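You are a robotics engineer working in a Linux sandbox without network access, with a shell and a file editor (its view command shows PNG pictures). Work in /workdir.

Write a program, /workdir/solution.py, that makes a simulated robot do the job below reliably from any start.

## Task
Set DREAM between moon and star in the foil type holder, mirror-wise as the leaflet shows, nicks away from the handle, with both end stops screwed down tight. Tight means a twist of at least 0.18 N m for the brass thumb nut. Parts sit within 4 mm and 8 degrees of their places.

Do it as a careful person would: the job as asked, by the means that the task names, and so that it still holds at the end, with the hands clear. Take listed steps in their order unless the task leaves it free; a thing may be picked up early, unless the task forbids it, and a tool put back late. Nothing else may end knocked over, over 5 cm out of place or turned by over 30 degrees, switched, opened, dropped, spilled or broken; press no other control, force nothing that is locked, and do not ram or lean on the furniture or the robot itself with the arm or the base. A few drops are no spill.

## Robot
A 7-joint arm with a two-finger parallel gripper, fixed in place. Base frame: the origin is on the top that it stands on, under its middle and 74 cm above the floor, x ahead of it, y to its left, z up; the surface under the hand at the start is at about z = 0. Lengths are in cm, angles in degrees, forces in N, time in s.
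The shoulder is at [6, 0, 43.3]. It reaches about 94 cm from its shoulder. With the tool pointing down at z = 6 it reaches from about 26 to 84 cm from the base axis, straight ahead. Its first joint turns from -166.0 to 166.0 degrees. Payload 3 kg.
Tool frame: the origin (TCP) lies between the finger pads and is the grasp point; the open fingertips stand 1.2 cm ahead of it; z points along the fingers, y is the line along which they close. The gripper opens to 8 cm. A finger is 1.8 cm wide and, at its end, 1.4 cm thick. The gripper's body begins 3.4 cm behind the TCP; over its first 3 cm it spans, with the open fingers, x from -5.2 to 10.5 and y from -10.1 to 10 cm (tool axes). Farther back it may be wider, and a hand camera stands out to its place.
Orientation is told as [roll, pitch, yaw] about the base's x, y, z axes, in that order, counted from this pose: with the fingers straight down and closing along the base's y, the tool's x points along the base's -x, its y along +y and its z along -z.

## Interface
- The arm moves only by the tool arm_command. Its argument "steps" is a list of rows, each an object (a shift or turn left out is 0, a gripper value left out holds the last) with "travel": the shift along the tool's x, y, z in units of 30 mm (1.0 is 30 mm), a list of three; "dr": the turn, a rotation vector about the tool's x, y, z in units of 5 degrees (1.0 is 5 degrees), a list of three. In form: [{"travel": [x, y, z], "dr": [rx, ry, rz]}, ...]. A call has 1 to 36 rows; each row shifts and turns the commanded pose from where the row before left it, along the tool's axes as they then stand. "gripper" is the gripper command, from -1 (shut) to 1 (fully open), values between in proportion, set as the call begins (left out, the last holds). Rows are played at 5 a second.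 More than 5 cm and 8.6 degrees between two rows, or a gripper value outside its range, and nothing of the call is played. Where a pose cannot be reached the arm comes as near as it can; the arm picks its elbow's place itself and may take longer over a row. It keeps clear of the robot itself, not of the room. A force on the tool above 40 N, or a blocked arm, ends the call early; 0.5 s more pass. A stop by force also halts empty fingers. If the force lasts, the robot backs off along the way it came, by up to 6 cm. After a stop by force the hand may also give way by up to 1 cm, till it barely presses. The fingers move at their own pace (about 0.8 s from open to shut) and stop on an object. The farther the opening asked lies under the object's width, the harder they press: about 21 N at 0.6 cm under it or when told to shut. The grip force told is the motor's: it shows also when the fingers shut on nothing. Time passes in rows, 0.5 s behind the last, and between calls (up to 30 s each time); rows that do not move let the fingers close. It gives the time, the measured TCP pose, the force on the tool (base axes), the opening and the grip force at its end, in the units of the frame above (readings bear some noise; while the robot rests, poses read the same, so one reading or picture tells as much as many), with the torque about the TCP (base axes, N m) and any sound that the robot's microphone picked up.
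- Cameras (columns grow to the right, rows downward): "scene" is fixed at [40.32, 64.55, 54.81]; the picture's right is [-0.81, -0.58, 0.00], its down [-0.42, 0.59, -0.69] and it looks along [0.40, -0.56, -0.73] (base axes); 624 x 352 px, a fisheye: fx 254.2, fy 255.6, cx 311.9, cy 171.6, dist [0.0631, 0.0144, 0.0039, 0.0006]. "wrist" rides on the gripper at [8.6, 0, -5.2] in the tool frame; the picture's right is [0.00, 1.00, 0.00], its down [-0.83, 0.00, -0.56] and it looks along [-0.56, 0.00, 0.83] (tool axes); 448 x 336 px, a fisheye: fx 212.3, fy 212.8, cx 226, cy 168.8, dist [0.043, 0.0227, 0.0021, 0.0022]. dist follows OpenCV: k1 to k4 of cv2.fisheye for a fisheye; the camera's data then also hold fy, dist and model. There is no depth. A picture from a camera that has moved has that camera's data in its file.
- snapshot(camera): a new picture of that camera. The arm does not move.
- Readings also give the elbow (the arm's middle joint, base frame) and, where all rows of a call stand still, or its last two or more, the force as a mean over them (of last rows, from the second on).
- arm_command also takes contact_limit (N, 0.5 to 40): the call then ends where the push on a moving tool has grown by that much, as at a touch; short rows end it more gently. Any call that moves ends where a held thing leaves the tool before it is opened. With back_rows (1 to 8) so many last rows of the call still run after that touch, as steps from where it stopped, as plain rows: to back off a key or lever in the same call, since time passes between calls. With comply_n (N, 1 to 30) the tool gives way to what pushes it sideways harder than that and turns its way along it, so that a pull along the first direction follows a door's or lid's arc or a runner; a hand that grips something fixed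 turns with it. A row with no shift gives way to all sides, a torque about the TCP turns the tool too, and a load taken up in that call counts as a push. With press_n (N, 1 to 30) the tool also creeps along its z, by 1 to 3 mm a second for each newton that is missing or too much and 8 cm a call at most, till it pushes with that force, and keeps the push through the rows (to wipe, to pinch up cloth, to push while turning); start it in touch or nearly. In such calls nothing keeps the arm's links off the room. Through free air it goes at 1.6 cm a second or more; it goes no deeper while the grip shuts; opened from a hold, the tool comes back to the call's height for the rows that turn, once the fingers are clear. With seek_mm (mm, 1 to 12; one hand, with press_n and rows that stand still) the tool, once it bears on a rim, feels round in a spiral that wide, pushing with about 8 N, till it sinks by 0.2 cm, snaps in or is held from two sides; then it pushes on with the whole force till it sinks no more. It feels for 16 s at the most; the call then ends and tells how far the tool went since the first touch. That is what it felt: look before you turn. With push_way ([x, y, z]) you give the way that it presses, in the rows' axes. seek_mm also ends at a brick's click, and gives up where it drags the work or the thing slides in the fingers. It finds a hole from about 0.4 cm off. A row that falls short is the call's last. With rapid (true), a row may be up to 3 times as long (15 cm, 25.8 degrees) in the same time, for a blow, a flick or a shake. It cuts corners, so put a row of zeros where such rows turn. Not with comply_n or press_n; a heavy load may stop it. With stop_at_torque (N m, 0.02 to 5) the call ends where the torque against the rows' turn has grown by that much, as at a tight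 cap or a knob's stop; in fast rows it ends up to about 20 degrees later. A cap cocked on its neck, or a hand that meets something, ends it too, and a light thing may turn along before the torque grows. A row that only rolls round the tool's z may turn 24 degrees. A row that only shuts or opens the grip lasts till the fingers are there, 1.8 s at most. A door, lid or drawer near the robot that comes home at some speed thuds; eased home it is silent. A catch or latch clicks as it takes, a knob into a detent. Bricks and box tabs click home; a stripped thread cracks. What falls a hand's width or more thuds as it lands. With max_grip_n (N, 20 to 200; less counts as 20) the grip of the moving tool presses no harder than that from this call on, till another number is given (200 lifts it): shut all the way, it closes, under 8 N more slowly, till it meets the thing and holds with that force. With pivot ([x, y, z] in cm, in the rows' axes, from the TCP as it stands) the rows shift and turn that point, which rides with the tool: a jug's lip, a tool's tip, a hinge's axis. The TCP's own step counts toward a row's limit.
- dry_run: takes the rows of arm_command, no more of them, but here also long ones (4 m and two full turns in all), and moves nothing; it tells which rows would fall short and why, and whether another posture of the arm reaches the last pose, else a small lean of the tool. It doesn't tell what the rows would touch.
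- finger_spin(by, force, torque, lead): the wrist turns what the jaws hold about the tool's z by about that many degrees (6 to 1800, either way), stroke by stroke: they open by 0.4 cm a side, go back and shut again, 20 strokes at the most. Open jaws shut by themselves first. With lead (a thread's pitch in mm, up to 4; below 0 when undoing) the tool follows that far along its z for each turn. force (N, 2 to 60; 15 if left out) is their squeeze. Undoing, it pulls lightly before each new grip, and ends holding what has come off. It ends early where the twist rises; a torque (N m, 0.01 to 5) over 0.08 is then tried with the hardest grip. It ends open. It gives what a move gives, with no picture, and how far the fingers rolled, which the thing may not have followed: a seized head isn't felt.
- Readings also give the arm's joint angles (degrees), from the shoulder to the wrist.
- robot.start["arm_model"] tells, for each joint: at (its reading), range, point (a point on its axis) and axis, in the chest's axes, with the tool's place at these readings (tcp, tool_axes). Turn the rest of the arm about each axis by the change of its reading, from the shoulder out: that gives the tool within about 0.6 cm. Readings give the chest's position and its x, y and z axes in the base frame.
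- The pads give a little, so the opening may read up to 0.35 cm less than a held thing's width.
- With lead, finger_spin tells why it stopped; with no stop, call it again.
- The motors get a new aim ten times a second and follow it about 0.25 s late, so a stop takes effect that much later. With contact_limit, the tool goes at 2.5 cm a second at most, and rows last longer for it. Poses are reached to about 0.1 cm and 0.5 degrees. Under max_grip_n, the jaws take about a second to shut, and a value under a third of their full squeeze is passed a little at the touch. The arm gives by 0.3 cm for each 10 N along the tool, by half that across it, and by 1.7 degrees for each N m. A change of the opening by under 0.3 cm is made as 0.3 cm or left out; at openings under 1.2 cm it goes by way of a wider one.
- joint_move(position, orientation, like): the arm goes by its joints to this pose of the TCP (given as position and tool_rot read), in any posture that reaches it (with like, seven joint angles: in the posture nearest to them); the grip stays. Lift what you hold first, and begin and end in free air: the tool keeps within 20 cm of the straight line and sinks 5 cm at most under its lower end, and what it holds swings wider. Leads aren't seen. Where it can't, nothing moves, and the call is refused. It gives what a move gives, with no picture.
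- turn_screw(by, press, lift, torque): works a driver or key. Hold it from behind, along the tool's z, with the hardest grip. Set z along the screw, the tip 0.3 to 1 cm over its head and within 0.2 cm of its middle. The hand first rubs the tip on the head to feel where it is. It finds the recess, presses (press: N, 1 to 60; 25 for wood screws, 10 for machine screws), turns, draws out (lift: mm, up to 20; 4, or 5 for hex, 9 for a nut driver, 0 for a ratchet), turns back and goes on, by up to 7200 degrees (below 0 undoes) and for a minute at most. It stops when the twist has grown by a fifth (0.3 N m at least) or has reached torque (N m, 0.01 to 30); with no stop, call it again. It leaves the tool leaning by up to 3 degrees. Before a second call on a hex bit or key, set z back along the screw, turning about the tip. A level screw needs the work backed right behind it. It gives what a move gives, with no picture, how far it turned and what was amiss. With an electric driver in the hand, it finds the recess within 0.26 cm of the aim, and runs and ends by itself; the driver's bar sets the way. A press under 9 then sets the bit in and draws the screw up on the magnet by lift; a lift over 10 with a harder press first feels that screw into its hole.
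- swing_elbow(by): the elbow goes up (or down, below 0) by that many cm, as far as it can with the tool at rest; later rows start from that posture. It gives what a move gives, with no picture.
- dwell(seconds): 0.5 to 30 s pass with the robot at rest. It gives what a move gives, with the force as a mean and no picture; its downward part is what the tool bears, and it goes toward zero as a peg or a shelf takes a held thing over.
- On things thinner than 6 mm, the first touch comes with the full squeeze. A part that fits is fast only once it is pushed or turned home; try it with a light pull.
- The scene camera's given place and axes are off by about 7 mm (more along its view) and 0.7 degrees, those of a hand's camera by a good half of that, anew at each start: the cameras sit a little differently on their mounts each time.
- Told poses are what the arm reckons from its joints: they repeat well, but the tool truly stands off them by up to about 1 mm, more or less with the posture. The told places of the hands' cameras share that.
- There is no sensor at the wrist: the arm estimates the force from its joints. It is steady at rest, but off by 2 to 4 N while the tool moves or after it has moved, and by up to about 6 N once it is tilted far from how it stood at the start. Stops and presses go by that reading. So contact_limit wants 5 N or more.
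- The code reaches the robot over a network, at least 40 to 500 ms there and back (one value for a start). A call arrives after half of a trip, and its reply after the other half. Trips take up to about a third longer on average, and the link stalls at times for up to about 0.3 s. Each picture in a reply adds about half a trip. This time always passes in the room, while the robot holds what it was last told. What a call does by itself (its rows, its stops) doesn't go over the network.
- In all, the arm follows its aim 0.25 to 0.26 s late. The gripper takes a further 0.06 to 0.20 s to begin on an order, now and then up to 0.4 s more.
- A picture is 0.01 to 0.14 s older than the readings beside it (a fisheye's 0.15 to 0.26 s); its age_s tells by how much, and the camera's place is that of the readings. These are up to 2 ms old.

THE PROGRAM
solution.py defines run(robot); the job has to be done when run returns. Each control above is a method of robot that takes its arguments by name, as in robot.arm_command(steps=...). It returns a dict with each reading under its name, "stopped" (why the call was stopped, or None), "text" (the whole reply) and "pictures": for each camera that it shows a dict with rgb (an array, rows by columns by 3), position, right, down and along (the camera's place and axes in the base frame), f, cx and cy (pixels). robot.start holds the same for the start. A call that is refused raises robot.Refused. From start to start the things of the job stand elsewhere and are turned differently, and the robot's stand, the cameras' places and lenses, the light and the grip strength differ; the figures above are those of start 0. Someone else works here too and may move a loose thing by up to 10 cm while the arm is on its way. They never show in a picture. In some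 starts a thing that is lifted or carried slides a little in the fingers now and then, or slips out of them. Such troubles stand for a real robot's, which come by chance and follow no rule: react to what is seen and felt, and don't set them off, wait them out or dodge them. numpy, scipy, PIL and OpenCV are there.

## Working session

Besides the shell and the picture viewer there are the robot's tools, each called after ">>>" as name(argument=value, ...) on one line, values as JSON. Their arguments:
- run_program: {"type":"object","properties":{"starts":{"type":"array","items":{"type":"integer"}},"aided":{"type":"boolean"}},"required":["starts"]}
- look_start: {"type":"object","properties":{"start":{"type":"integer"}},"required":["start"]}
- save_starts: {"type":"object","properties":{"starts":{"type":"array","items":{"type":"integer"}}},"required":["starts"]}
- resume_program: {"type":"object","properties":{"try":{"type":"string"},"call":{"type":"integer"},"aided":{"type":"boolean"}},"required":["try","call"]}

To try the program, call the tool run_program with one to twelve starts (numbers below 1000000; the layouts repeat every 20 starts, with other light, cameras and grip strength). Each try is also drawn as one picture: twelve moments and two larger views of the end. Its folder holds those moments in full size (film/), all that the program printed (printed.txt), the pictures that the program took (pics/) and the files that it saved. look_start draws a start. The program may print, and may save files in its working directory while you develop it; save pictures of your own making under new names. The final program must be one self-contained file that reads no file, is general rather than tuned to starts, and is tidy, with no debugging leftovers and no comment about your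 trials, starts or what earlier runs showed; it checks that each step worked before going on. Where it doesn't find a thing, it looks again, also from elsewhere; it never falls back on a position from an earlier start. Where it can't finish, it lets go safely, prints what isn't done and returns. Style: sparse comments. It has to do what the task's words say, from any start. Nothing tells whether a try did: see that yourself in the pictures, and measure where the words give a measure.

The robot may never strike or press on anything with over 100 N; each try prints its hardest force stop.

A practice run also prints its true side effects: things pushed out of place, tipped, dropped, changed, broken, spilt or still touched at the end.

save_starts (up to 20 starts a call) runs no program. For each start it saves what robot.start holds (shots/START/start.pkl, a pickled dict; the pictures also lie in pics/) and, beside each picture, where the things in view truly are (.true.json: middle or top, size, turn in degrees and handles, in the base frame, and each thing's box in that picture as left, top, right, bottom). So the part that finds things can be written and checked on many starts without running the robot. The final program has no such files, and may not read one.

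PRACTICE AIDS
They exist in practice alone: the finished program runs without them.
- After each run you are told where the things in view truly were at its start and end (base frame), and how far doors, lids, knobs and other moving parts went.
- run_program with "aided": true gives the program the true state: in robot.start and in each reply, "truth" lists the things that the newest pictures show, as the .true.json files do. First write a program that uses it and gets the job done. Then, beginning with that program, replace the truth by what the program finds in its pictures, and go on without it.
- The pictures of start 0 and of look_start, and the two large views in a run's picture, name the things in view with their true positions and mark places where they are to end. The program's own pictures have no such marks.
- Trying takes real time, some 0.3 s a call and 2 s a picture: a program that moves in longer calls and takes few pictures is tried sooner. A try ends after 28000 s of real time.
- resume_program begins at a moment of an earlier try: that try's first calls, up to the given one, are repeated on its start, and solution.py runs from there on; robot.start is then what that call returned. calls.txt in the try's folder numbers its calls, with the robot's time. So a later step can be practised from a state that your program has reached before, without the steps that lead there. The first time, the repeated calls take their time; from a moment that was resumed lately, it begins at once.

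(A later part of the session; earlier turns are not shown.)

>>> run_program(starts=[140,141,142,145,146,150,152,154])

```text
start 140: the program ran to its end; ended at 1433 s after 800 calls; force stops 0; side effects: none; picture: runs/026_start140/film.png
truly, at the start (base frame, cm): foil type holder middle [33.0, 30.0, 1.7], turned 0.0 degrees; star ornament middle [70.0, 16.2, 1.2], turned -69.0 degrees; brass letter m middle [-0.4, 31.6, 2.4], turned -180.0 degrees; brass letter a middle [57.2, 27.2, 2.4], turned -11.0 degrees; brass letter e middle [6.6, 31.2, 2.4], turned 3.0 degrees; brass letter r middle [-4.2, 25.1, 2.4], turned -9.0 degrees; brass letter d middle [66.7, 32.6, 2.4], turned -170.0 degrees; moon ornament middle [2.8, 24.7, 2.4], turned 84.0 degrees; black end stop middle [-2.7, 42.2, 2.5], turned 45.0 degrees; black end stop middle [60.7, 41.5, 2.5], turned -5.0 degrees; brass thumb nut middle [8.1, 42.7, 2.2], turned 110.0 degrees; brass thumb nut middle [77.5, 27.4, 1.3], turned 82.0 degrees; brass letter l middle [61.2, 33.6, 2.4], turned 178.0 degrees; brass letter p middle [64.1, 26.6, 2.4], turned -8.0 degrees; second type board middle [64.8, 34.1, 0.6], turned -5.0 degrees; foil type leaflet middle [33.0, 60.0, 13.3], turned 0.0 degrees
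truly, at the end (base frame, cm): foil type holder middle [33.4, 30.1, 1.7], turned 0.0 degrees; star ornament middle [26.8, 26.2, 3.6], turned 0.0 degrees; brass letter m middle [29.4, 26.2, 3.6], turned 0.0 degrees; brass letter a middle [31.9, 26.2, 3.6], turned 0.0 degrees; brass letter e middle [34.0, 26.2, 3.6], turned 0.0 degrees; brass letter r middle [36.1, 26.1, 3.6], turned 0.0 degrees; brass letter d middle [38.2, 26.1, 3.6], turned 0.0 degrees; moon ornament middle [40.3, 26.2, 3.6], turned 0.0 degrees; black end stop middle [22.3, 26.2, 2.3], turned 180.0 degrees; black end stop middle [44.4, 26.2, 2.3], turned 0.0 degrees; brass thumb nut middle [20.6, 26.2, 2.7], turned 80.0 degrees; brass thumb nut middle [46.1, 26.1, 2.7], turned -94.0 degrees; brass letter k middle [9.8, 24.3, 2.4], turned -3.0 degrees; brass letter l middle [61.2, 33.6, 2.4], turned 178.0 degrees; brass letter p middle [64.1, 26.6, 2.4], turned -8.0 degrees; foil type leaflet middle [33.0, 60.0, 13.3], turned 0.0 degrees

start 141: the program ran to its end; ended at 1556 s after 854 calls; force stops 4, the hardest at 56 N; side effects: none; picture: runs/026_start141/film.png
truly, at the start (base frame, cm): foil type holder middle [18.0, 30.0, 1.7], turned 0.0 degrees; star ornament middle [61.1, 22.9, 1.2], turned 46.0 degrees; brass letter m middle [-15.6, 30.3, 2.4], turned -162.0 degrees; brass letter a middle [41.0, 26.3, 2.4], turned -19.0 degrees; brass letter e middle [-8.9, 32.2, 2.4], turned 21.0 degrees; brass letter r middle [-17.3, 23.0, 2.4], turned 9.0 degrees; brass letter d middle [49.7, 31.3, 2.4], turned -7.0 degrees; moon ornament middle [-10.5, 24.8, 2.4], turned 102.0 degrees; black end stop middle [-18.9, 37.5, 2.5], turned 15.0 degrees; black end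 stop middle [46.3, 40.0, 2.5], turned -13.0 degrees; brass thumb nut middle [-9.3, 47.6, 1.3], turned -164.0 degrees; brass thumb nut middle [45.3, 47.0, 1.3], turned 169.0 degrees; brass letter p middle [47.8, 24.8, 2.4], turned -16.0 degrees; brass letter l middle [45.9, 32.1, 2.4], turned 170.0 degrees; second type board middle [49.5, 32.1, 0.6], turned -13.0 degrees
truly, at the end (base frame, cm): foil type holder middle [18.2, 30.4, 1.7], turned 0.0 degrees; star ornament middle [11.6, 26.6, 3.6], turned 0.0 degrees; brass letter m middle [14.2, 26.6, 3.6], turned 0.0 degrees; brass letter a middle [16.6, 26.6, 3.6], turned -1.0 degrees; brass letter e middle [18.9, 26.6, 3.6], turned 0.0 degrees; brass letter r middle [20.9, 26.5, 3.6], turned 0.0 degrees; brass letter d middle [23.0, 26.5, 3.6], turned 0.0 degrees; moon ornament middle [25.1, 26.5, 3.6], turned -1.0 degrees; black end stop middle [7.2, 26.6, 2.3], turned 179.0 degrees; black end stop middle [29.3, 26.5, 2.3], turned -1.0 degrees; brass thumb nut middle [5.5, 26.6, 2.7], turned 124.0 degrees; brass thumb nut middle [31.0, 26.5, 2.7], turned -16.0 degrees; brass letter k middle [-3.8, 26.6, 2.4], turned 15.0 degrees; foil type leaflet middle [17.1, 59.0, 13.3], turned 1.0 degrees; brass letter l middle [45.9, 32.1, 2.4], turned 170.0 degrees; first type board middle [-12.5, 32.0, 0.6], turned 15.0 degrees

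start 142: the program ran to its end; ended at 1282 s after 858 calls; force stops 1, the hardest at 40 N; side effects: none; picture: runs/026_start142/film.png
truly, at the start (base frame, cm): foil type holder middle [33.0, 30.0, 1.7], turned 0.0 degrees; star ornament middle [70.5, 15.5, 1.2], turned 172.0 degrees; brass letter m middle [-1.2, 32.8, 2.4], turned 176.0 degrees; brass letter a middle [62.7, 21.0, 2.4], turned -1.0 degrees; brass letter e middle [5.8, 32.0, 2.4], turned -1.0 degrees; brass letter r middle [-5.4, 26.6, 2.4], turned -13.0 degrees; brass letter d middle [72.6, 28.6, 2.4], turned -79.0 degrees; moon ornament middle [1.5, 25.8, 2.4], turned 80.0 degrees; black end stop middle [-3.1, 39.8, 2.5], turned 86.0 degrees; black end stop middle [64.5, 35.7, 2.5], turned 80.0 degrees; brass thumb nut middle [-9.5, 42.0, 1.0], turned 93.0 degrees; brass thumb nut middle [63.2, 47.6, 1.0], turned 126.0 degrees; brass letter p middle [69.7, 21.6, 2.4], turned 2.0 degrees; brass letter l middle [65.6, 28.0, 2.4], turned -172.0 degrees; second type board middle [69.0, 29.1, 0.6], turned 5.0 degrees
truly, at the end (base frame, cm): foil type holder middle [33.4, 30.4, 1.7], turned -1.0 degrees; star ornament middle [26.7, 26.6, 3.6], turned -1.0 degrees; brass letter m middle [29.3, 26.5, 3.6], turned -1.0 degrees; brass letter a middle [31.8, 26.5, 3.6], turned -3.0 degrees; brass letter e middle [33.9, 26.5, 3.6], turned 0.0 degrees; brass letter r middle [35.8, 26.5, 3.6], turned 0.0 degrees; brass letter d middle [38.0, 26.5, 3.6], turned -1.0 degrees; moon ornament middle [40.2, 26.4, 3.6], turned 0.0 degrees; black end stop middle [22.3, 26.7, 2.3], turned -180.0 degrees; black end stop middle [44.4, 26.5, 2.3], turned -1.0 degrees; brass thumb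 nut middle [20.6, 26.7, 2.7], turned 73.0 degrees; brass thumb nut middle [46.1, 26.4, 2.7], turned -30.0 degrees; brass letter k middle [8.5, 24.9, 2.4], turned -7.0 degrees; foil type leaflet middle [38.2, 56.6, 13.3], turned -1.0 degrees; brass letter l middle [65.6, 28.0, 2.4], turned -172.0 degrees; first type board middle [2.4, 33.2, 0.6], turned -7.0 degrees

start 145: the program ran to its end; ended at 1618 s after 990 calls; force stops 1, the hardest at 40 N; side effects: none; picture: runs/026_start145/film.png
truly, at the start (base frame, cm): foil type holder middle [-1.4, 33.9, 1.7], turned 45.0 degrees; star ornament middle [23.2, 39.1, 1.2], turned -83.0 degrees; brass letter m middle [-29.1, 9.4, 2.4], turned -128.0 degrees; brass letter a middle [20.6, 45.7, 2.4], turned 41.0 degrees; brass letter e middle [-24.5, 14.7, 2.4], turned 55.0 degrees; brass letter r middle [-26.4, 2.4, 2.4], turned 43.0 degrees; brass letter d middle [22.9, 58.0, 2.4], turned -37.0 degrees; black end stop middle [-37.0, 11.3, 2.5], turned 179.0 degrees; black end stop middle [11.6, 57.3, 2.5], turned 47.0 degrees; brass thumb nut middle [-35.4, 24.0, 1.3], turned -130.0 degrees; brass thumb nut middle [2.7, 64.6, 1.0], turned -14.0 degrees; brass letter l middle [18.1, 52.9, 2.4], turned -130.0 degrees; brass letter p middle [25.4, 50.8, 2.4], turned 44.0 degrees; second type board middle [20.0, 56.0, 0.6], turned 47.0 degrees; foil type leaflet middle [-21.0, 53.7, 13.3], turned 45.0 degrees
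truly, at the end (base frame, cm): foil type holder middle [-1.4, 34.5, 1.7], turned 45.0 degrees; star ornament middle [-3.4, 27.1, 3.6], turned 45.0 degrees; brass letter m middle [-1.6, 28.8, 3.6], turned 45.0 degrees; brass letter a middle [0.1, 30.5, 3.6], turned 45.0 degrees; brass letter e middle [1.8, 32.2, 3.6], turned 45.0 degrees; brass letter r middle [3.3, 33.6, 3.6], turned 45.0 degrees; brass letter d middle [4.8, 35.1, 3.6], turned 44.0 degrees; moon ornament middle [6.2, 36.6, 3.6], turned 44.0 degrees; black end stop middle [-6.6, 24.0, 2.3], turned -135.0 degrees; black end stop middle [9.1, 39.5, 2.3], turned 44.0 degrees; brass thumb nut middle [-7.8, 22.7, 2.7], turned 119.0 degrees; brass thumb nut middle [10.4, 40.6, 2.7], turned 152.0 degrees; foil type leaflet middle [-21.0, 53.7, 13.3], turned 45.0 degrees; brass letter l middle [18.1, 52.9, 2.4], turned -130.0 degrees; brass letter p middle [25.4, 50.8, 2.4], turned 44.0 degrees; second type board middle [20.0, 56.0, 0.6], turned 47.0 degrees

start 146: the program ran to its end; ended at 2508 s after 1734 calls; force stops 0; side effects: none; picture: runs/026_start146/film.png
truly, at the start (base frame, cm): foil type holder middle [28.0, 30.0, 1.7], turned 0.0 degrees; star ornament middle [54.5, 16.5, 1.2], turned -59.0 degrees; brass letter m middle [-7.8, 29.7, 2.4], turned -27.0 degrees; brass letter a middle [58.8, 24.1, 2.4], turned 147.0 degrees; brass letter e middle [-2.5, 28.8, 2.4], turned -1.0 degrees; brass letter r middle [-13.8, 23.5, 2.4], turned -13.0 degrees; brass letter d middle [65.0, 31.0, 2.4], turned -80.0 degrees; moon ornament middle [-6.8, 22.6, 2.4], turned 80.0 degrees; black end stop middle [-9.2, 39.7, 2.5], turned 139.0 degrees; black end stop middle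 [59.2, 39.2, 2.5], turned 1.0 degrees; brass thumb nut middle [-3.0, 35.1, 2.2], turned -26.0 degrees; brass thumb nut middle [56.5, 30.3, 2.2], turned -158.0 degrees; brass letter l middle [60.7, 31.5, 2.4], turned -176.0 degrees; brass letter p middle [64.3, 24.9, 2.4], turned -2.0 degrees; second type board middle [64.1, 32.3, 0.6], turned 1.0 degrees; foil type leaflet middle [27.1, 56.9, 13.3], turned 1.0 degrees
truly, at the end (base frame, cm): foil type holder middle [30.2, 35.2, 1.7], turned -10.0 degrees; star ornament middle [23.0, 32.5, 3.6], turned -10.0 degrees; brass letter m middle [25.5, 32.0, 3.6], turned -9.0 degrees; brass letter a middle [28.1, 31.6, 3.6], turned -10.0 degrees; brass letter e middle [30.3, 31.2, 3.6], turned -9.0 degrees; brass letter r middle [-13.8, 23.5, 2.4], turned -13.0 degrees; brass letter d middle [42.5, 12.9, 1.2], turned -79.0 degrees; moon ornament middle [36.2, 30.2, 3.6], turned -10.0 degrees; black end stop middle [18.6, 33.3, 2.3], turned 169.0 degrees; black end stop middle [40.4, 29.5, 2.3], turned -10.0 degrees; brass thumb nut middle [16.9, 33.6, 2.7], turned -65.0 degrees; brass thumb nut middle [42.1, 29.1, 2.7], turned 59.0 degrees; brass letter k middle [0.1, 21.7, 2.4], turned -7.0 degrees; first type board middle [-5.8, 30.0, 0.6], turned -7.0 degrees; foil type leaflet middle [27.1, 56.9, 13.3], turned 1.0 degrees
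Not done: D, R (the D is not to be found).

start 150: the program ran to its end; ended at 1331 s after 828 calls; force stops 1, the hardest at 52 N; side effects: none; picture: runs/026_start150/film.png
truly, at the start (base frame, cm): foil type holder middle [23.0, 30.0, 1.7], turned 0.0 degrees; star ornament middle [47.3, 18.2, 1.2], turned -153.0 degrees; brass letter m middle [-14.9, 29.7, 2.4], turned 163.0 degrees; brass letter a middle [49.2, 22.8, 2.4], turned 71.0 degrees; brass letter e middle [-4.7, 27.6, 2.4], turned 169.0 degrees; brass letter r middle [-18.0, 23.5, 2.4], turned -17.0 degrees; brass letter d middle [58.7, 30.6, 2.4], turned -89.0 degrees; moon ornament middle [-11.1, 22.2, 2.4], turned 76.0 degrees; black end stop middle [-13.1, 37.3, 2.5], turned -11.0 degrees; black end stop middle [49.8, 37.6, 2.5], turned -150.0 degrees; brass thumb nut middle [-5.5, 49.3, 1.0], turned -142.0 degrees; brass thumb nut middle [55.1, 45.2, 1.3], turned 177.0 degrees; brass letter p middle [54.7, 24.2, 2.4], turned -8.0 degrees; brass letter l middle [51.7, 31.1, 2.4], turned 178.0 degrees; second type board middle [55.3, 31.7, 0.6], turned -5.0 degrees
truly, at the end (base frame, cm): foil type holder middle [23.1, 30.7, 1.7], turned 3.0 degrees; star ornament middle [16.7, 26.5, 3.6], turned 3.0 degrees; brass letter m middle [19.2, 26.6, 3.6], turned 3.0 degrees; brass letter a middle [21.7, 26.7, 3.6], turned 3.0 degrees; brass letter e middle [23.7, 26.8, 3.6], turned 3.0 degrees; brass letter r middle [25.7, 26.9, 3.6], turned 3.0 degrees; brass letter d middle [28.1, 27.0, 3.6], turned 3.0 degrees; moon ornament middle [30.2, 27.1, 3.6], turned 3.0 degrees; black end stop middle [12.3, 26.3, 2.3], turned -177.0 degrees; black end stop middle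 [34.4, 27.3, 2.3], turned 4.0 degrees; brass thumb nut middle [10.6, 26.2, 2.7], turned -162.0 degrees; brass thumb nut middle [36.0, 27.4, 2.7], turned 136.0 degrees; brass letter l middle [51.7, 31.1, 2.4], turned 178.0 degrees; brass letter p middle [54.7, 24.2, 2.4], turned -8.0 degrees; second type board middle [55.3, 31.7, 0.6], turned -5.0 degrees; foil type leaflet middle [21.8, 59.1, 13.3], turned -1.0 degrees

start 152: the program ran to its end; ended at 1428 s after 776 calls; force stops 0; side effects: none; picture: runs/026_start152/film.png
truly, at the start (base frame, cm): foil type holder middle [33.0, 30.0, 1.7], turned 0.0 degrees; star ornament middle [70.6, 16.2, 1.2], turned 65.0 degrees; brass letter m middle [-2.0, 29.5, 2.4], turned -178.0 degrees; brass letter a middle [57.3, 26.4, 2.4], turned -14.0 degrees; brass letter e middle [5.0, 29.4, 2.4], turned 5.0 degrees; brass letter r middle [-5.6, 22.9, 2.4], turned -7.0 degrees; brass letter d middle [68.6, 31.5, 2.4], turned -92.0 degrees; moon ornament middle [1.4, 22.8, 2.4], turned 86.0 degrees; black end stop middle [-3.7, 36.3, 2.5], turned 138.0 degrees; black end stop middle [59.3, 42.5, 2.5], turned 51.0 degrees; brass thumb nut middle [6.4, 33.6, 2.2], turned 1.0 degrees; brass thumb nut middle [74.9, 41.2, 2.2], turned 170.0 degrees; brass letter p middle [64.2, 25.4, 2.4], turned -11.0 degrees; brass letter l middle [61.7, 32.5, 2.4], turned 175.0 degrees; second type board middle [65.3, 32.8, 0.6], turned -8.0 degrees
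truly, at the end (base frame, cm): foil type holder middle [35.4, 32.8, 1.7], turned 1.0 degrees; star ornament middle [28.8, 28.8, 3.6], turned 1.0 degrees; brass letter m middle [31.3, 28.8, 3.6], turned 2.0 degrees; brass letter a middle [33.8, 28.9, 3.6], turned 2.0 degrees; brass letter e middle [36.0, 28.9, 3.6], turned 1.0 degrees; brass letter r middle [38.0, 28.9, 3.6], turned 0.0 degrees; brass letter d middle [40.2, 28.9, 3.6], turned 1.0 degrees; moon ornament middle [42.3, 29.0, 3.6], turned 1.0 degrees; black end stop middle [24.4, 28.8, 2.3], turned -179.0 degrees; black end stop middle [46.5, 29.0, 2.3], turned 1.0 degrees; brass thumb nut middle [22.7, 28.7, 2.7], turned -70.0 degrees; brass thumb nut middle [48.2, 29.0, 2.7], turned -92.0 degrees; foil type leaflet middle [28.7, 56.6, 13.3], turned -3.0 degrees; first type board middle [1.5, 30.3, 0.6], turned -1.0 degrees; brass letter l middle [61.7, 32.5, 2.4], turned 175.0 degrees; brass letter p middle [64.2, 25.4, 2.4], turned -11.0 degrees

start 154: the program ran to its end; ended at 1365 s after 923 calls; force stops 0; side effects: none; picture: runs/026_start154/film.png
truly, at the start (base frame, cm): foil type holder middle [27.8, 26.6, 1.7], turned -115.0 degrees; star ornament middle [63.0, 19.6, 2.4], turned 163.0 degrees; brass letter m middle [-16.0, 32.2, 2.4], turned -91.0 degrees; brass letter a middle [46.6, 26.2, 2.4], turned 95.0 degrees; brass letter e middle [-8.3, 29.0, 2.4], turned -5.0 degrees; brass letter r middle [-19.8, 24.3, 2.4], turned -17.0 degrees; brass letter d middle [58.9, 30.9, 2.4], turned -93.0 degrees; moon ornament middle [-12.9, 23.0, 2.4], turned 76.0 degrees; black end stop middle [-13.4, 39.7, 2.5], turned 41.0 degrees; black end stop middle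 [51.9, 39.8, 2.5], turned -9.0 degrees; brass thumb nut middle [-10.9, 49.8, 1.0], turned -46.0 degrees; brass thumb nut middle [68.2, 28.9, 1.3], turned -98.0 degrees; brass letter p middle [54.4, 24.8, 2.4], turned -12.0 degrees; brass letter l middle [51.9, 31.9, 2.4], turned 174.0 degrees; second type board middle [55.5, 32.2, 0.6], turned -9.0 degrees
truly, at the end (base frame, cm): foil type holder middle [28.0, 26.9, 1.7], turned -113.0 degrees; star ornament middle [27.1, 34.6, 3.6], turned -114.0 degrees; brass letter m middle [26.1, 32.3, 3.6], turned -114.0 degrees; brass letter a middle [25.1, 30.0, 3.6], turned -115.0 degrees; brass letter e middle [24.2, 27.9, 3.6], turned -115.0 degrees; brass letter r middle [23.4, 25.9, 3.6], turned -114.0 degrees; brass letter d middle [22.5, 24.0, 3.6], turned -113.0 degrees; moon ornament middle [21.7, 22.2, 3.6], turned -113.0 degrees; black end stop middle [28.9, 38.6, 2.3], turned 66.0 degrees; black end stop middle [20.1, 18.3, 2.3], turned -114.0 degrees; brass thumb nut middle [19.4, 16.8, 2.7], turned 88.0 degrees; brass thumb nut middle [29.5, 40.2, 2.7], turned 122.0 degrees; brass letter l middle [51.9, 31.9, 2.4], turned 174.0 degrees; foil type leaflet middle [29.5, 58.6, 13.3], turned -4.0 degrees; brass letter k middle [-6.1, 21.7, 2.4], turned -11.0 degrees; brass letter p middle [54.4, 24.8, 2.4], turned -12.0 degrees
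```

```bash
cd /workdir; cat dev/ss dev/lg; dev/ss 026 | cut -c1-900
```

```text
/workdir/dev/sm "$@" | sed "s/!dropped on purpose@[0-9]* //g; s/is no longer where it was/gone/g; s/is out of hand's reach/noreach/g; s/is not to be found/nf/g; s/is not between fingers/nbf/g; s/dry@[0-9x]* //g; s/POSTURE/P/g; s/ B[0-9.]*@[0-9]*/ B/g; s/!arm stopped in row [0-9]*: held thing[^@]*/SLIP/g; s/!arm stopped in row [0-9]*: arm was blocked[^@]*/GUARD/g; s/down@[0-9]*/dn/g" | cut -c1-${W:-420}
#!/bin/bash
# lg RUN FROM TO [pattern-to-exclude]   (N=max lines, W=width)
grep -v "${4:-  mv \|  id \|  thing\|?\|  dry }" /workdir/runs/$1*/log.txt | awk -F'|' -v a=${2:-0} -v b=${3:-9999} '$1>=a && $1<=b' | sed 's/ up \[-\?0.0,-\?0.0,1.0\]//g; s/; the commanded pose is now the measured one//' | cut -c1-${W:-150} | head -${N:-40}
026_start140 drag@61 stop@118x2 nut@356 dnx2 nut@488 star@518 dn M@565 A@597 dn E@646 moon@686 D@715 dn R@770 LINE@776 drag@778 LINE@799
026_start141 drag@62 FORCE56@68 drag@79 FORCE40@85 drag@96 FORCE40@102 drag@113 FORCE40@119 stop@170x2 !nut has shifted@216 dnx2 nut@403 dnx2 nut@554 dn star@603 dn M@652 A@684 E@714 moon@746 D@776 dn R@823 LINE@829 drag@831 LINE@853
026_start142 drag@58 dn stop@134 FORCE40@168 stop@177 dn nut@410 Bx2 nut@520 dn star@566 M@597 A@629 dn E@676 moon@707 D@736 dn R@783 LINE@789 B moon@828 star@834 M@834 A@834 E@834 D@834 R@834 moon@834 drag@836 star@857 M@857 A@857 E@857 D@857 R@857 moon@857
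026_start145 drag@66x2 FORCE40@131 stop@139 dn stop@246 dn nut@487 B B nut@613 star@645 M@681 dn A@731 dn E@781 !moon gone@794 SLIP@813 dn moon@875 D@907 dn R@956 LINE@965 drag@967 LINE@989
026_start146 drag@49 stop@103 drag@105 dn stop@179 nut@280x2 star@418 dn M@467x2 A@531 dn !E did not come up@560 E@638 dn moon@686 dn !D did not come up@718 !D nf@797x16
026_start150 drag@58 FORCE52@64 drag@75 stop@132x2 nut@302 dnx2 nut@447 dn star@495 dn M@541 A@572 dn E@621 dn moon@703 D@735 dn R@780 LINE@786 drag@788x2 LINE@827
026_start152 drag@55 stop@113 B stop@159 nut@374 dn nut@491 star@521 dn M@570 A@602 dn E@651 moon@691 D@723 dn R@769 LINE@775
026_start154 drag@55 dn stop@131 dn stop@199 dnx2 B nut@421x2 dn star@572 M@602 dn A@650 dn E@695 dn moon@743 !D gone@751 P@781 D@835 P@840 dn R@893 LINE@899 drag@901 LINE@922
```

```bash
cd /workdir && cat src/e_scene.py
```

```text
# ---------------------------------------------------------------- finding things

CELL = 0.5
GRID = lattice(85, 57, CELL) + (20, 27, 0)


def step_at(values, level, width):
    return np.clip((values - level) / width, -1, 1)


def mosaic(views, height, layer, solids=()):
    """The mean of a layer of the views over the bench at that height, and where it was seen."""
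    P = (GRID + np.multiply.outer(height, Z)).reshape(-1, 3)
    total, weight = 0.0, np.zeros(len(P))
    for view in views:
        d = view.eye - P
        far = norm(d, axis=1)
        w = np.clip(d[:, 2] / far - 0.52, 0, 0.2) / far ** 2
        w[w > 0] *= view.sees(P[w > 0], solids, 0.4)
        image = np.atleast_3d(layer(view)).astype(np.float32)
        values = np.zeros((len(P), image.shape[2]))
        values[w > 0] = sample(image, view.project(P[w > 0]))
        total, weight = total + values * w[:, None], weight + w
    mean = (total / (weight[:, None] + 3e-6)).reshape(*GRID.shape[:2], -1)
    return np.float32(mean.transpose(2, 0, 1)), weight.reshape(GRID.shape[:2]) > 2e-5


def best_places(layers, yaws, count):
    """Poses at which weighted rectangles agree best with maps of the bench."""
    P = lattice(*[max(np.abs([r[:2] for _, rects in layers for r in rects]).max() * 1.3, 18)] * 2, CELL)
    best, best_yaw = np.full(GRID.shape[:2], -np.inf), np.zeros(GRID.shape[:2])
    for yaw in yaws:
        x, y, _ = (P @ turn(Z * yaw)).transpose(2, 0, 1)
        kernels = [sum(w * ((x > xs[0]) & (x < xs[1]) & (y > ys[0]) & (y < ys[1])) for xs, ys, w in rects)
                   for _, rects in layers]
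        score = sum(cv2.filter2D(image, -1, np.float32(kernel), borderType=cv2.BORDER_CONSTANT)
                    for (image, _), kernel in zip(layers, kernels)) / np.abs(kernels).sum()
        best_yaw[score > best] = yaw
        best = np.maximum(best, score)
    for _ in range(count):
        at = np.unravel_index(best.argmax(), best.shape)
        yield best[at], flat(*GRID[at], best_yaw[at])
        best[norm(GRID - GRID[at], axis=-1) < 18] = -np.inf


def find_boards(views):
    (felt,), _ = mosaic(views, BOARD_TOP, lambda v: step_at(-v.warmth, 0.4, 0.08))
    rects = [((-10.6, 10.6), (-11.1, 11.1), 2.5), ((-12, 12), (-12.5, 12.5), -1.5)]
    for score, T in best_places([(felt, rects)], range(0, 90, 3), 3):
        T, found = max((fit(SHAPES["board"], T @ flat(0, 0, 0, yaw), views, reach=(10, 6, 4, 3)) for yaw in (0, 90)),
                       key=lambda result: result[1])
        LOG('board?', score, found, T)  #D
        if score > 0.3 and found > 0.2:
            yield Thing("board", T, views)


def find_holder(views):
    def layer(v):
        steel = step_at(-np.abs(v.warmth + 0.36), -0.12, 0.05)
        return np.dstack([steel, step_at(v.lens.wood[1] - v.tint[..., 1], 0.2, 0.06)])

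    (steel, red), _ = mosaic(views, 1.6, layer)
    layers = [(steel, [((-14.4, 14.4), (-3.2, 3.2), 2), ((-16, 16), (-5.2, 5.2), -1)]),
              (red, [((-1.1, 1.1), (5.2, 10.6), 12), ((-3, 3), (4, 12.5), -2)])]
    for score, T in best_places(layers, range(0, 360, 4), 1):
        T, found = fit(SHAPES["holder"], T, views, reach=(10, 6, 4, 3))
        LOG('holder?', score, found, T)  #D
        if score > 0.5:
            yield Thing("holder", T, views)


def find_leaflet(views):
    layers = []
    for z in (0.5, 5, 10):
        (paper,), _ = mosaic(views, z, lambda v: step_at(-np.abs(v.warmth + 0.2), -0.14, 0.04))
        y = z * 0.51 - 9.65
        layers.append((paper, [((-21, 21), (y, y + 8), 2), ((-25, 25), (y - 4, y + 8), -1)] if z < 1 else
                       [((-21, 21), (y, y + 2), 1)]))
    for score, T in best_places(layers, range(0, 360, 4), 1):
        T, found = fit(SHAPES["leaflet"], T, views, reach=(16, 14, 12, 10, 8, 6, 4, 3))
        LOG('leaflet?', score, found, T)  #D
        if score > 0.4:
            yield Thing("leaflet", T, views)


def face_guesses(view, centre):
    """Kinds and poses of upright type whose face looks like what the view shows round centre."""
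    P = lattice(2.65, 2.65, 0.1) + centre
    patch = sample(view.tone, view.project(P))[..., :2].mean(-1)
    windows = np.lib.stride_tricks.sliding_window_view(patch - patch.mean(), (31, 31)).reshape(-1, 961)
    spread = windows ** 2 @ FACE_MASKS.T - (windows @ FACE_MASKS.T) ** 2 / FACE_MASKS.sum(1)
    scores = windows @ FACE_PATTERNS.T / np.sqrt(np.maximum(spread, 0) + 0.2)
    spots, taken = P[15:-15, 15:-15].reshape(-1, 3), []
    for i in np.argsort(-scores.max(0)):
        kind, yaw = FACE_LABELS[i]
        if scores[:, i].max() < max(0.55, scores.max() - 0.15) or len(taken) > 5:
            break
        if all(k != kind or abs(wrap(y - yaw)) > 30 for k, y in taken):
            taken.append((kind, yaw))
            yield kind, flat(*(spots[scores[:, i].argmax()] - Z * FACE_Z), yaw)


def side_match(T, P, normal, pattern, views, solids):
    """For one side of a body: its correlation with a pattern, the texture left over, and how well it was seen."""
    P, normal = apply(T, P), T[:3, :3] @ normal
    total, weight = np.zeros(2), 0.0
    for view in views:
        d = view.eye - P.mean(0)
        seen = view.sees(P, solids, 0.05) if unit(d) @ normal > 0.25 else np.zeros(1)
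        if seen.mean() > 0.4:
            tones = sample(view.tone, view.project(P[seen]) + lattice(2, 2, 1).reshape(-1, 1, 3)[..., :2])[..., 1]
            tones -= tones.mean(1, keepdims=True)
            likeness = unit(tones) @ unit(pattern[seen] - pattern[seen].mean())
            w = seen.mean() * (unit(d) @ normal * 20 / norm(d)) ** 2
            total += w * np.array([likeness.max(), (tones.std(1) * np.sqrt(1 - np.maximum(likeness, 0) ** 2)).min()])
            weight += w
    return (*(total / (weight + 1e-6)), min(weight / 0.25, 1))


def face_match(kind, T, views, solids=()):
    P = lattice(FACES[kind][0] / 2 - 0.1, 1.12, 0.1).reshape(-1, 3) + Z * FACE_Z
    return side_match(T, P, Z, face_picture(kind, P), views, solids)


def type_match(kind, T, views, solids):
    """Above 0 where glyph, nick and bare sides show as they should."""
    likeness, _, seen = face_match(kind, T, views, solids)
    merit = 1.5 * seen * (likeness - 0.55)
    for normal, side in ((-Y, X), (Y, X), (X, Y), (-X, Y), (-Z, X)):
        P = (lattice(0.75, 0.75, 0.09).reshape(-1, 3) + Z) @ [side, np.cross(normal, side), normal]
        P = P * SHAPES[kind].solids[0].half
        nicked = normal[1] < 0
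        likeness, texture, seen = side_match(T, P, normal, nicked * -np.exp(-((P[:, 2] - NICK_Z) / 0.14) ** 2), views, solids)
        merit += seen * (0.3 * nicked * (likeness - 0.4) - np.clip(1.5 * (texture - 0.07), 0, 0.4))
    return merit


def outline_match(shape, T, views, solids):
    """How well the body covers what stands out from the ground round it, from 0 to 1."""
    body = [s.moved(T) for s in shape.solids]
    half = norm(shape.skin, axis=1).max() + 0.8
    both = either = 0.0
    for view in views:
        d = T[:3, 3] - view.eye
        side = unit(np.cross(d, X + 0.3 * Y))
        P = T[:3, 3] + lattice(half, half, half / 16).reshape(-1, 3) @ [side, unit(np.cross(d, side)), d]
        ends = view.eye + 1.6 * (P - view.eye)
        inside, near = (np.any([s.hides(view.eye, ends, grow) for s in body], 0) for grow in (0, 0.9))
        counts = near & view.sees(P)
        for s in solids:
            counts &= ~s.hides(view.eye, ends if norm(s.half) < 5 else P, 0.15)
        odd, inside = sample(view.odd, view.project(P[counts])), inside[counts]
        both += np.maximum(odd, 0) @ inside / (d @ d)
        either += (np.abs(odd) @ inside + np.maximum(odd, 0) @ ~inside + 5) / (d @ d)
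    return both / either


def dark_dots(views, cells, count):
    """Those of the cells at which two views or more show a small dark spot."""
    radii, depths = norm(lattice(8, 8, 1), axis=-1), []
    for view in views:
        light, uv = view.tint[..., 2].copy(), view.project(cells)
        around = np.max([cv2.erode(light, np.uint8(np.abs(radii - r) < 0.5)) for r in (4, 5.5, 7.5)], 0)
        depths.append(sample(cv2.blur(np.clip(around - light, 0, 0.5), (3, 3)), uv) * view.frames(uv))
    score = np.sort(depths, 0)[:-1].sum(0)
    for _ in range(count):
        if score.max() > 0.05:
            yield cells[score.argmax()]
            score[norm(cells - cells[score.argmax()], axis=1) < 1] = 0


def stops_round(hole_place, views, count):
    """The poses of a stop with its hole at that place whose edges meet the most edges in the views."""
    shape, pivot = SHAPES["stop"], np.array([HOLE_X, 0, FOOT - 1.3])
    angles = np.array(list(itertools.product(range(-24, 25, 8), range(-30, 31, 6), range(0, 360, 4))))
    turns, score = Rotation.from_euler("xyz", angles, degrees=True).as_matrix(), np.zeros(len(angles))
    upper = np.flatnonzero(shape.P[:, 2] > -1)[::4]
    P, D = ((vectors @ turns.transpose(0, 2, 1)) for vectors in (shape.P[upper] - pivot, shape.D[upper]))
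    for view in views:
        uv = view.project(hole_place + P)
        along = unit(view.project(hole_place + P + 0.05 * D) - uv)
        slope = sample(np.dstack(np.gradient(cv2.GaussianBlur(view.tint[..., 2], (0, 0), 0.8))), uv)
        score += np.minimum(np.abs((slope * along) @ (1, -1)), 0.03).mean(1)
    for _ in range(count):
        R = turns[score.argmax()]
        yield pose(hole_place - R @ pivot, R)
        score[(turns * R).sum((1, 2)) > 2.9] = 0


class Scene:
    def __init__(self):
        self.lens = Lens()
        self.things = []

    def all(self, *kinds):
        return [t for t in self.things if t.kind in kinds]

    @property
    def holder(self):
        return next(iter(self.all("holder")), None)

    @property
    def parts(self):
        return [t for t in self.things if t.kind not in ("holder", "board", "leaflet")]

    @property
    def seated(self):
        return [t for t in self.things if t.seat is not None]

    def solids(self, *without, near=None):
        solids = [s for t in self.things if t not in without for s in t.solids]
        return solids if near is None else [s for s in solids if s.distance(near) < 9]

    def ground(self, P):
        """Height of the bench, board, holder or fitted stop under the points."""
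        height = np.zeros(np.shape(P)[:-1])
        stops = [s for t in self.seated if t.kind == "stop" for s in t.solids]
        for s in stops + [s.moved(t.T) for t in self.all("board", "holder") for s in t.shape.plain[:4]]:
            over = (np.abs(s.local(P)[..., :2]) < s.half[:2]).all(-1)
            height = np.maximum(height, over * round(s.T[2, 3] + s.half[2], 1))
        return height

    def mark_odd(self, view):
        """Marks each pixel from -1 (bare bench, felt or holder) over 0 (can't tell) to 1 (something lies there)."""
        rows, columns = view.tone.shape[:2]
        uv = np.dstack(np.meshgrid(np.arange(0.5, columns, 2), np.arange(0.5, rows, 2))).reshape(-1, 2)
        rays, eye = view.rays(uv), view.eye
        ends, top = (eye + rays * (eye[2] - z) / np.maximum(-rays[:, 2:], 0.1) for z in (0, BOARD_TOP))

        def spread(mask):
            return np.kron(mask.reshape(rows // 2, -1), np.ones((2, 2), bool))

        def covered(kind, grow):
            hits = [s.hides(eye, ends, grow) for t in self.all(kind) for s in t.solids if s.half.min() > -grow]
            return spread(np.any(hits + [np.zeros(len(ends), bool)], 0))

        warmth, light = view.warmth, view.tint[..., 2]
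        open_ = spread(view.sees(ends, grow=0.3) & (rays[:, 2] < -0.2)) & ~covered("leaflet", 0.8)
        wood = open_ & (np.abs(warmth) < 0.08)
        light = light - (np.median(light[wood]) if wood.sum() > 500 else np.percentile(light, 90))
        odd = np.maximum(step_at(warmth, 0.15, 0.08), np.minimum(step_at(-light, 0.35, 0.15), step_at(-warmth, 0.08, 0.08)))
        odd = np.maximum(odd, np.minimum(step_at(-light, 0.55, 0.2), 0))
        for board in self.all("board"):
            outside = spread((np.abs(board.solids[0].local(top)) - board.solids[0].half)[:, :2].max(1) + 0.88)
            flank, felt = spread(board.solids[0].hides(eye, ends, 0.01 * norm(eye - board.place))), outside < -0.3
            odd[flank] = np.minimum(odd[flank], 0)
            odd[outside < 0.3] = np.maximum(step_at(warmth, 0.18, 0.08), 0)[outside < 0.3]
            if (felt & open_).sum() > 100:
                level = min(np.percentile(warmth[felt & open_], 35), -0.45)
                odd[felt] = step_at(warmth, (level - 0.33) / 2, 0.07)[felt]
        rim, steel = covered("holder", 0.3), covered("holder", -0.2)
        odd[rim] = np.maximum(step_at(warmth, 0.18, 0.08), 0)[rim]
        odd[steel] = np.maximum(step_at(warmth, -0.14, 0.08), np.minimum(step_at(-light, 0.7, 0.25), 0))[steel]
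        odd[rim & (view.tint[..., 1] < view.lens.wood[1] - 0.15)] = 0
        view.odd = np.float32(odd * open_)

    def take_in(self, views):
        """Brings what is known of the things in line with fresh views."""
        if self.lens.wood is None:
            self.lens.learn(views)
            adjust(self.lens, [*find_boards(views), *find_holder(views)], (9, 7, 5, 4))
        for kind, find, count in (("board", find_boards, 2), ("holder", find_holder, 1), ("leaflet", find_leaflet, 1)):
            lost = [t for t in self.all(kind) if not self.still_there(t, views)]
            if lost or len(self.all(kind)) < count:
                for new in find(views):
                    kept = [t for t in self.all(kind) if t not in lost]
                    if lost and all(norm(t.place - new.place) > 15 for t in kept):
                        old = min(lost, key=lambda t: norm(t.place - new.place))
                        lost.remove(old)
                        old.views = new.views
                        self.put(old, new.T)
                    elif len(kept + lost) < count and all(norm(t.place - new.place) > 15 for t in kept):
                        self.things.append(new)
        if not self.parts:
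            adjust(self.lens, self.all("board", "holder"), (5, 4, 3, 2))
        for view in views:
            self.mark_odd(view)
        self.find_spots(views)

    def put(self, thing, T):
        thing.T = T
        if thing is self.holder:
            for part in self.seated:
                part.T = T @ part.seat

    def still_there(self, thing, views):
        P = apply(thing.T, thing.shape.skin[::7])
        views = [v for v in views if v.sees(P).mean() > 0.6 and norm(v.eye - thing.place) < 50]
        if len(views) < (4 if thing.kind == "leaflet" else 1):
            return True
        T, found = fit(thing.shape, thing.T, views, reach=(4, 2), solids=self.solids(thing))
        return found > 0.3 and apart(T, thing.T)[0] < 0.5

    def find_spots(self, views):
        """Drops the parts that are gone, and adds what stands out from the ground as a part of unknown kind."""
        ground = self.ground(GRID)
        (odd, warm), seen = mosaic(views, ground + 1, lambda v: np.dstack([v.odd, (v.odd > 0) * step_at(v.warmth, -0.22, 0.1)]),
                                   [s for part in self.seated if part.kind != "stop" for s in part.solids])
        odd, warm = (cv2.blur(image, (3, 3)) for image in (odd, warm))
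        for part in self.parts:
            near = norm(GRID - part.place * (1, 1, 0), axis=-1) < 0.8
            if part.seat is None and near.any() and seen[near].all() and odd[near].max() < -0.3:
                self.things.remove(part)
        score = odd - 2 * np.maximum(cv2.blur(odd, (25, 25)), 0)
        kit = [s.distance(GRID) for t in self.all("board", "holder") for s in t.solids[:1]]
        score[np.min(kit + [np.full(score.shape, 99)], 0) > 24] = -1
        for leaflet in self.all("leaflet"):
            score[apply(inv(leaflet.T), GRID)[..., 1] > 6] = -1
        for part in self.parts:
            covered = np.min([s.distance(GRID + Z * s.T[2, 3]) for s in part.solids], 0) < 0.9
            score[covered & ((warm < 0.3) | (part.kind != "stop"))] = -1
        while score.max() > 0.2:
            at = np.unravel_index(score.argmax(), score.shape)
            kind, radius = ("brass", 1.7) if warm[at] > -0.1 else ("black", 4.2)
            mass, centre = np.maximum(score, 0) * ((warm > -0.1) == (kind == "brass")), GRID[at]
            for _ in range(3):
                near = norm(GRID - centre, axis=-1) < radius
                centre = mass[near] @ GRID[near] / mass[near].sum()
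            if mass[near].sum() > (1.5 if kind == "brass" else 8):
                self.things.append(Thing(kind, pose(centre + Z * (self.ground(centre) + 1.2)), views))
                score[(norm(GRID - centre, axis=-1) < radius + 0.6) & ((warm <= -0.1) | (kind == "brass"))] = -1
            score[norm(GRID - GRID[at], axis=-1) < 1.1] = -1

    def find_stop_on_holder(self, views):
        """Black on steel hardly stands out, so a stop that has fallen on the holder is sought by its hole and its edges."""
        holder, shape = self.holder, SHAPES["stop"]
        cells = apply(holder.T, (lattice(18, 8, 0.2)[:, :, None] + np.arange(0.6, 6, 0.2)[:, None] * Z).reshape(-1, 3))
        studs = apply(holder.T, [(side * STUD_X, 0, z) for side in (-1, 1) for z in np.linspace(PLATE_TOP + FOOT, STUD_TOP, 4)])
        solids = holder.solids + [s for part in self.seated for s in part.solids]
        fits = [fit(shape, T, views, LOOSE, (4, 3, 2, 2), solids)
                for place in [*dark_dots(views, cells, 5), *studs] for T in stops_round(place, views, 5)]
        fits = [(T, found) for T, found in fits if abs(clearance(apply(T, shape.skin), solids + [TABLE], 1)) < 0.5
                and all(norm(stop.place - T[:3, 3]) > 2 for stop in self.all("stop"))]
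        T, found = max(fits, key=lambda result: result[1], default=(None, 0))
        LOG('  on holder', found, T)  #D
        self.fits = fits  #D
        if found > 0.53:
            self.things = [t for t in self.things if t.kind != "black" or norm(t.place - T[:3, 3]) > 4]
            self.things.append(Thing("stop", T, views, LOOSE))

    def guesses(self, part, views):
        """Kinds and rough poses that a part might have."""
        around = part.place + lattice(1, 1, 0.5).reshape(-1, 3)
        cells = lattice(6, 6, 0.25)[:, :, None] + part.place * (1, 1, 0) + np.arange(0, 9, 0.25)[:, None] * Z
        odd = np.mean([sample(cv2.blur(v.odd, (5, 5)), v.project(cells)) for v in views], 0)
        for ground in np.unique(self.ground(around)):
            dark = part.kind in ("black", "stop")
            if not dark:
                upper = max(views, key=lambda v: unit(v.eye - part.place)[2] ** 2 / norm(v.eye - part.place))
                yield from face_guesses(upper, np.r_[part.place[:2], ground + 1 + FACE_Z])
            for kind in ["stop"] if dark else ["nut", "brass"]:
                shifts = lattice(*[1.8 if dark else 1] * 2, 0.25).reshape(-1, 1, 3)
                for rest in RESTS[kind]:
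                    span = 90 if kind == "brass" else 1 if kind == "nut" and rest[0] != 90 else 360
                    options = []
                    for yaw in range(0, span, 15):
                        T = resting(kind, *part.place[:2], turn(Z * yaw) @ turn(rest), ground)
                        at = np.rint((apply(T, SHAPES[kind].skin[::3]) + shifts - cells[0, 0, 0]) * 4).astype(int)
                        x, y, z = np.clip(at, 0, np.array(odd.shape) - 1).transpose(2, 0, 1)
                        inside = odd[y, x, z].mean(1) - 0.03 * norm(shifts[:, 0], axis=1)
                        options.append((inside.max(), shifted(T, shifts[inside.argmax(), 0])))
                    for _, T in sorted(options, key=lambda o: -o[0])[:8 if dark else 16]:
                        yield kind, T

    def rate(self, kind, T, views, solids, slack=FLAT):
        """Fits a guess to the views; gives its merit, kind and pose."""
        T, found = fit(SHAPES[kind], T, views, slack, (6, 4, 3, 2), solids)
        merit = found + outline_match(SHAPES[kind], T, views, solids)
        if kind in FACES:
            merit += type_match(kind, T, views, solids)
        return merit, kind, T

    def near_views(self, part, solids, count=3):
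        P = apply(part.T, part.shape.skin[::4])
        P = P[P[:, 2] > part.place[2]]
        shares = {v: v.sees(P, solids, 0).mean() for v in part.views if v.odd is not None}
        views = sorted((v for v in shares if shares[v] > 0.5), key=lambda v: norm(v.eye - part.place) / shares[v])
        return views[:count]

    def identify(self, part):
        """Works out a part's kind and pose from its views; brass that stays unclear counts as a lump."""
        solids = self.solids(part, *self.all("black"), near=part.place)
        views = self.near_views(part, solids)
        if not views:
            return
        rated = sorted((self.rate(kind, T, views, solids) for kind, T in self.guesses(part, views)), key=lambda r: -r[0])
        _, kind, T = rated[0]
        if kind == "brass":
            known = [t.kind for t in self.things if t is not part]
            ground = T[2, 3] - 1.15
            rated = [r for r in rated if r[1] != "brass"]
            rated += [self.rate(k, resting(k, *T[:2, 3], T[:3, :3] @ R, ground), views, solids)
                      for k in LINE if k not in known for R in CUBE_TURNS]
            rated.sort(key=lambda r: -r[0])
        tilted = max((self.rate(k, T, views, solids, LOOSE) for _, k, T in rated[:4]), key=lambda r: r[0])
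        leans = tilted[0] > rated[0][0] + 0.08
        merit, kind, T = tilted if leans else rated[0]

        def differs(k, U):
            return k != kind or (angle(U[:3, 2], T[:3, 2]) if k == "nut" else apart(U, T)[1]) > 30

        rival = max([m for m, k, U in rated if differs(k, U)], default=0)
        LOG('  id', part.place, kind, merit, rival, leans, T, [round(norm(v.eye - part.place)) for v in views])  #D
        part.guess = merit, kind, T, LOOSE if leans else FLAT  #D
        part.rival = rival  #D
        close = [v.eye - part.place for v in views if norm(v.eye - part.place) < 27]
        spread = max([angle(a, b) for a in close for b in close], default=-1)
        tilt = angle(T[:3, 2], Z)
        sure = merit > max(1.25, rival + 0.1) and spread >= (0 if tilt < 3 else 35) and (tilt < 135 or len(close) > 2)
        likely = merit > 1.05 and part.looks > 3 and kind != "brass" and len(self.all(kind)) < (1 if kind in FACES else 2)
        if merit < 0.85 and part.looks:
            self.things.remove(part)
        elif sure or likely:
            part.kind, part.T, part.views, part.slack = kind, T, views, LOOSE if leans else FLAT
        elif part.looks > 4 and part.kind == "brass":
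            part.kind, part.T, part.slack = "lump", pose(T[:3, 3]), LOOSE

    def confirm(self, part, views, slack):
        """Refines a part's pose in fresh views; False if it is not there."""
        solids = self.solids(part, near=part.place)
        T, _ = fit(part.shape, part.T, views, slack, (10, 7), solids)
        merit, _, T = max((self.rate(part.kind, U, views, solids, slack) for U in (part.T, T)), key=lambda r: r[0])
        LOG('  confirm', part.kind, merit, offset(T, part.T))  #D
        dark_on_steel = part.kind == "stop" and self.holder.solids[0].distance(part.place * (1, 1, 0)) < 3
        there = merit > (0.55 if dark_on_steel else 1.0)
        if there:
            part.T = T
        return there
```

```bash
cd /workdir; N=45 W=190 dev/lg 026_start146 687 735 '  thing\|?\|  dry '
```

```text
688|95   mv 17 [65.0,30.99,7.93] [-0.02,-0.07,-0.12] [0.2, 1.2, 99.5] F [-0.47,-0.08,0.77] w 3.38
688|95 take D <[65.0,30.93,2.23] yaw -80.3 up [-0.0,0.02,1.0]> close [-0.0,-1.0,-0.0] lean 0 [0.0,0.0,1.2] 3.30
689|95   mv 1 [65.0,30.99,7.93] [-0.03,-0.06,-0.12] [0.2, 1.2, 99.4] F [-0.83,-0.13,0.81] w 3.38 {'gripper': -0.17500000000000004}
692|96   mv 4 [63.82,37.89,8.43] [-0.06,0.02,-0.1] [0.2, 1.2, 99.5] F [-0.3,-0.02,0.48] w 3.38
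694|96   mv 2 [65.0,30.99,7.93] [-0.01,-0.09,-0.04] [0.2, 1.0, 99.5] F [-1.4,-0.6,0.4] w 3.38
694|96   confirm D 2.36 [-0.0,-0.09,-0.04,0.03,0.0,-0.26]
695|96   mv 2 [65.0,30.86,3.39] [-0.01,-0.03,-0.08] [0.2, 1.0, 99.5] F [-0.1,0.2,0.8] w 3.38 {'contact_limit': 9}
696|96   mv 2 [65.0,30.86,3.39] [-0.01,-0.03,-0.07] [0.2, 1.0, 99.5] F [0.1,0.25,0.72] w 2.48 {'gripper': -1.0}
696|96   grip 2.48 39.50
697|96   hold 0.86 [-0.16,-0.01,0.05,0.39,-1.42,-0.25]
698|96   mv 4 [64.99,30.9,7.89] [-0.03,-0.02,-0.07] [0.2, 1.0, 99.5] F [0.4,-1.1,-1.3] w 2.48
700|97   mv 12 [42.56,12.77,6.67] [-0.06,-0.0,-0.07] [0.0, 0.3, 100.2] F [0.21,-0.63,-1.32] w 2.48
700|97 set down <[42.56,12.8,1.04] yaw -80.0>
701|97   hold 0.86 [-0.03,-0.0,0.05,-0.18,-0.21,-0.07]
702|97   mv 1 [42.56,12.77,3.66] [0.01,0.03,-0.05] [0.0, 0.2, 100.1] F [1.4,0.0,1.5] w 2.48
703|97   mv 5 [42.56,12.77,2.16] [0.01,0.06,-0.01] [0.0, 0.2, 100.1] F [-1.0,1.2,4.0] w 2.48 {'contact_limit': 7}
704|97   mv 1 [42.56,12.77,2.16] [-0.0,0.06,-0.01] [0.0, -0.1, 100.1] F [0.38,0.45,0.61] w 3.89 {'gripper': -0.025000000000000022}
705|97   mv 5 [42.56,12.77,6.66] [-0.02,-0.01,0.0] [0.0, -0.1, 100.1] F [-0.88,-0.66,0.54] w 3.89
706|97   confirm D 1.79 [-0.04,0.07,-0.0,0.0,0.0,0.39]
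708|98   mv 3 [42.53,12.93,6.7] [-0.02,0.0,-0.08] [0.0, -0.1, 100.1] F [-0.87,-1.38,0.68] w 3.89
708|98 take D <[42.53,12.93,1.0] yaw -79.6> close [-0.0,-1.0,-0.0] lean 0 [0.0,0.0,1.2] 3.90
709|98   mv 1 [42.53,12.93,6.7] [-0.02,0.0,-0.08] [0.0, -0.1, 100.1] F [-0.83,-1.4,0.69] w 3.89 {'gripper': -0.025000000000000022}
712|98   mv 4 [41.27,19.81,7.2] [-0.04,0.02,-0.06] [0.0, 0.0, 100.1] F [-0.62,-0.66,0.21] w 3.89
714|99   mv 2 [42.53,12.93,6.7] [-0.03,-0.05,-0.02] [0.0, -0.2, 100.2] F [0.7,-0.1,0.6] w 3.89
714|99   confirm D 2.03 [0.01,0.04,-0.16,0.03,0.01,0.17]
715|99   mv 2 [42.54,12.97,2.03] [-0.12,0.04,-0.05] [0.1, -0.1, 100.7] F [1.7,-1.4,0.1] w 3.89 {'contact_limit': 9}
716|99   mv 2 [42.54,12.97,2.03] [-0.13,0.03,-0.04] [0.1, -0.1, 100.7] F [1.52,-1.41,0.36] w 2.51 {'gripper': -1.0}
716|99   grip 2.51 40.30
717|99   hold 0.88 [0.01,0.0,-0.09,-0.0,0.53,-0.17]
718|99   mv 4 [42.54,12.97,6.53] [-0.04,0.0,-0.07] [0.1, -0.1, 100.7] F [-0.2,1.4,-0.3] w 0.00 stopped in row 4: the held thing left the tool; the commanded pose is 
718|99 TROUBLE the D did not come up
719|99   mv 3 [42.5,12.97,6.46] [-0.02,0.01,0.02] [0.1, -0.1, 100.7] F [-0.07,1.18,-0.47] w 0.00
720|99   mv 1 [42.5,12.97,6.46] [-0.02,0.01,0.01] [0.1, -0.1, 100.7] F [-0.05,1.14,-0.46] w 3.61 {'gripper': -0.09999999999999998}
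721|99   mv 3 [42.48,12.98,10.0] [-0.04,-0.03,0.01] [0.1, -0.1, 100.7] F [0.5,-0.7,-0.9] w 3.61
723|99   mv 6 [42.46,13.07,20.64] [-0.04,-0.01,0.0] [0.1, 17.9, 100.0] F [-0.3,-0.27,0.74] w 3.61
726|100   mv 7 [40.66,23.3,17.61] [-0.05,0.03,0.02] [0.1, 49.9, 100.2] F [0.66,-0.22,0.77] w 3.61
729|101   mv 20 [23.98,5.87,3.84] [0.01,0.07,0.03] [0.3, 50.1, 20.5] F [-0.03,-0.43,1.24] w 3.61
730|102   id [11.78,1.42,1.2] nut 0.79 0.77 False <[11.13,1.23,1.28] yaw -130.6 up [-0.76,0.65,0.0]> [17, 42, 44]
730|103   id [11.65,-1.62,1.2] D 0.68 0.67 False <[10.85,-0.59,1.08] yaw 94.9 up [-0.79,0.61,-0.0]> [18, 42, 45]
732|103   mv 8 [25.5,-6.66,5.76] [-0.07,0.06,0.1] [0.0, 49.9, -19.9] F [-1.26,-0.76,0.7] w 3.61
733|104   id [11.65,-1.62,1.2] nut 0.67 0.66 False <[10.67,-0.64,1.0] yaw -0.0 up [-0.0,0.0,-1.0]> [18, 19, 42]
735|105   mv 27 [38.1,41.59,7.38] [0.02,0.05,0.05] [0.0, 49.9, -20.2] F [-1.9,-0.51,0.56] w 3.61
```

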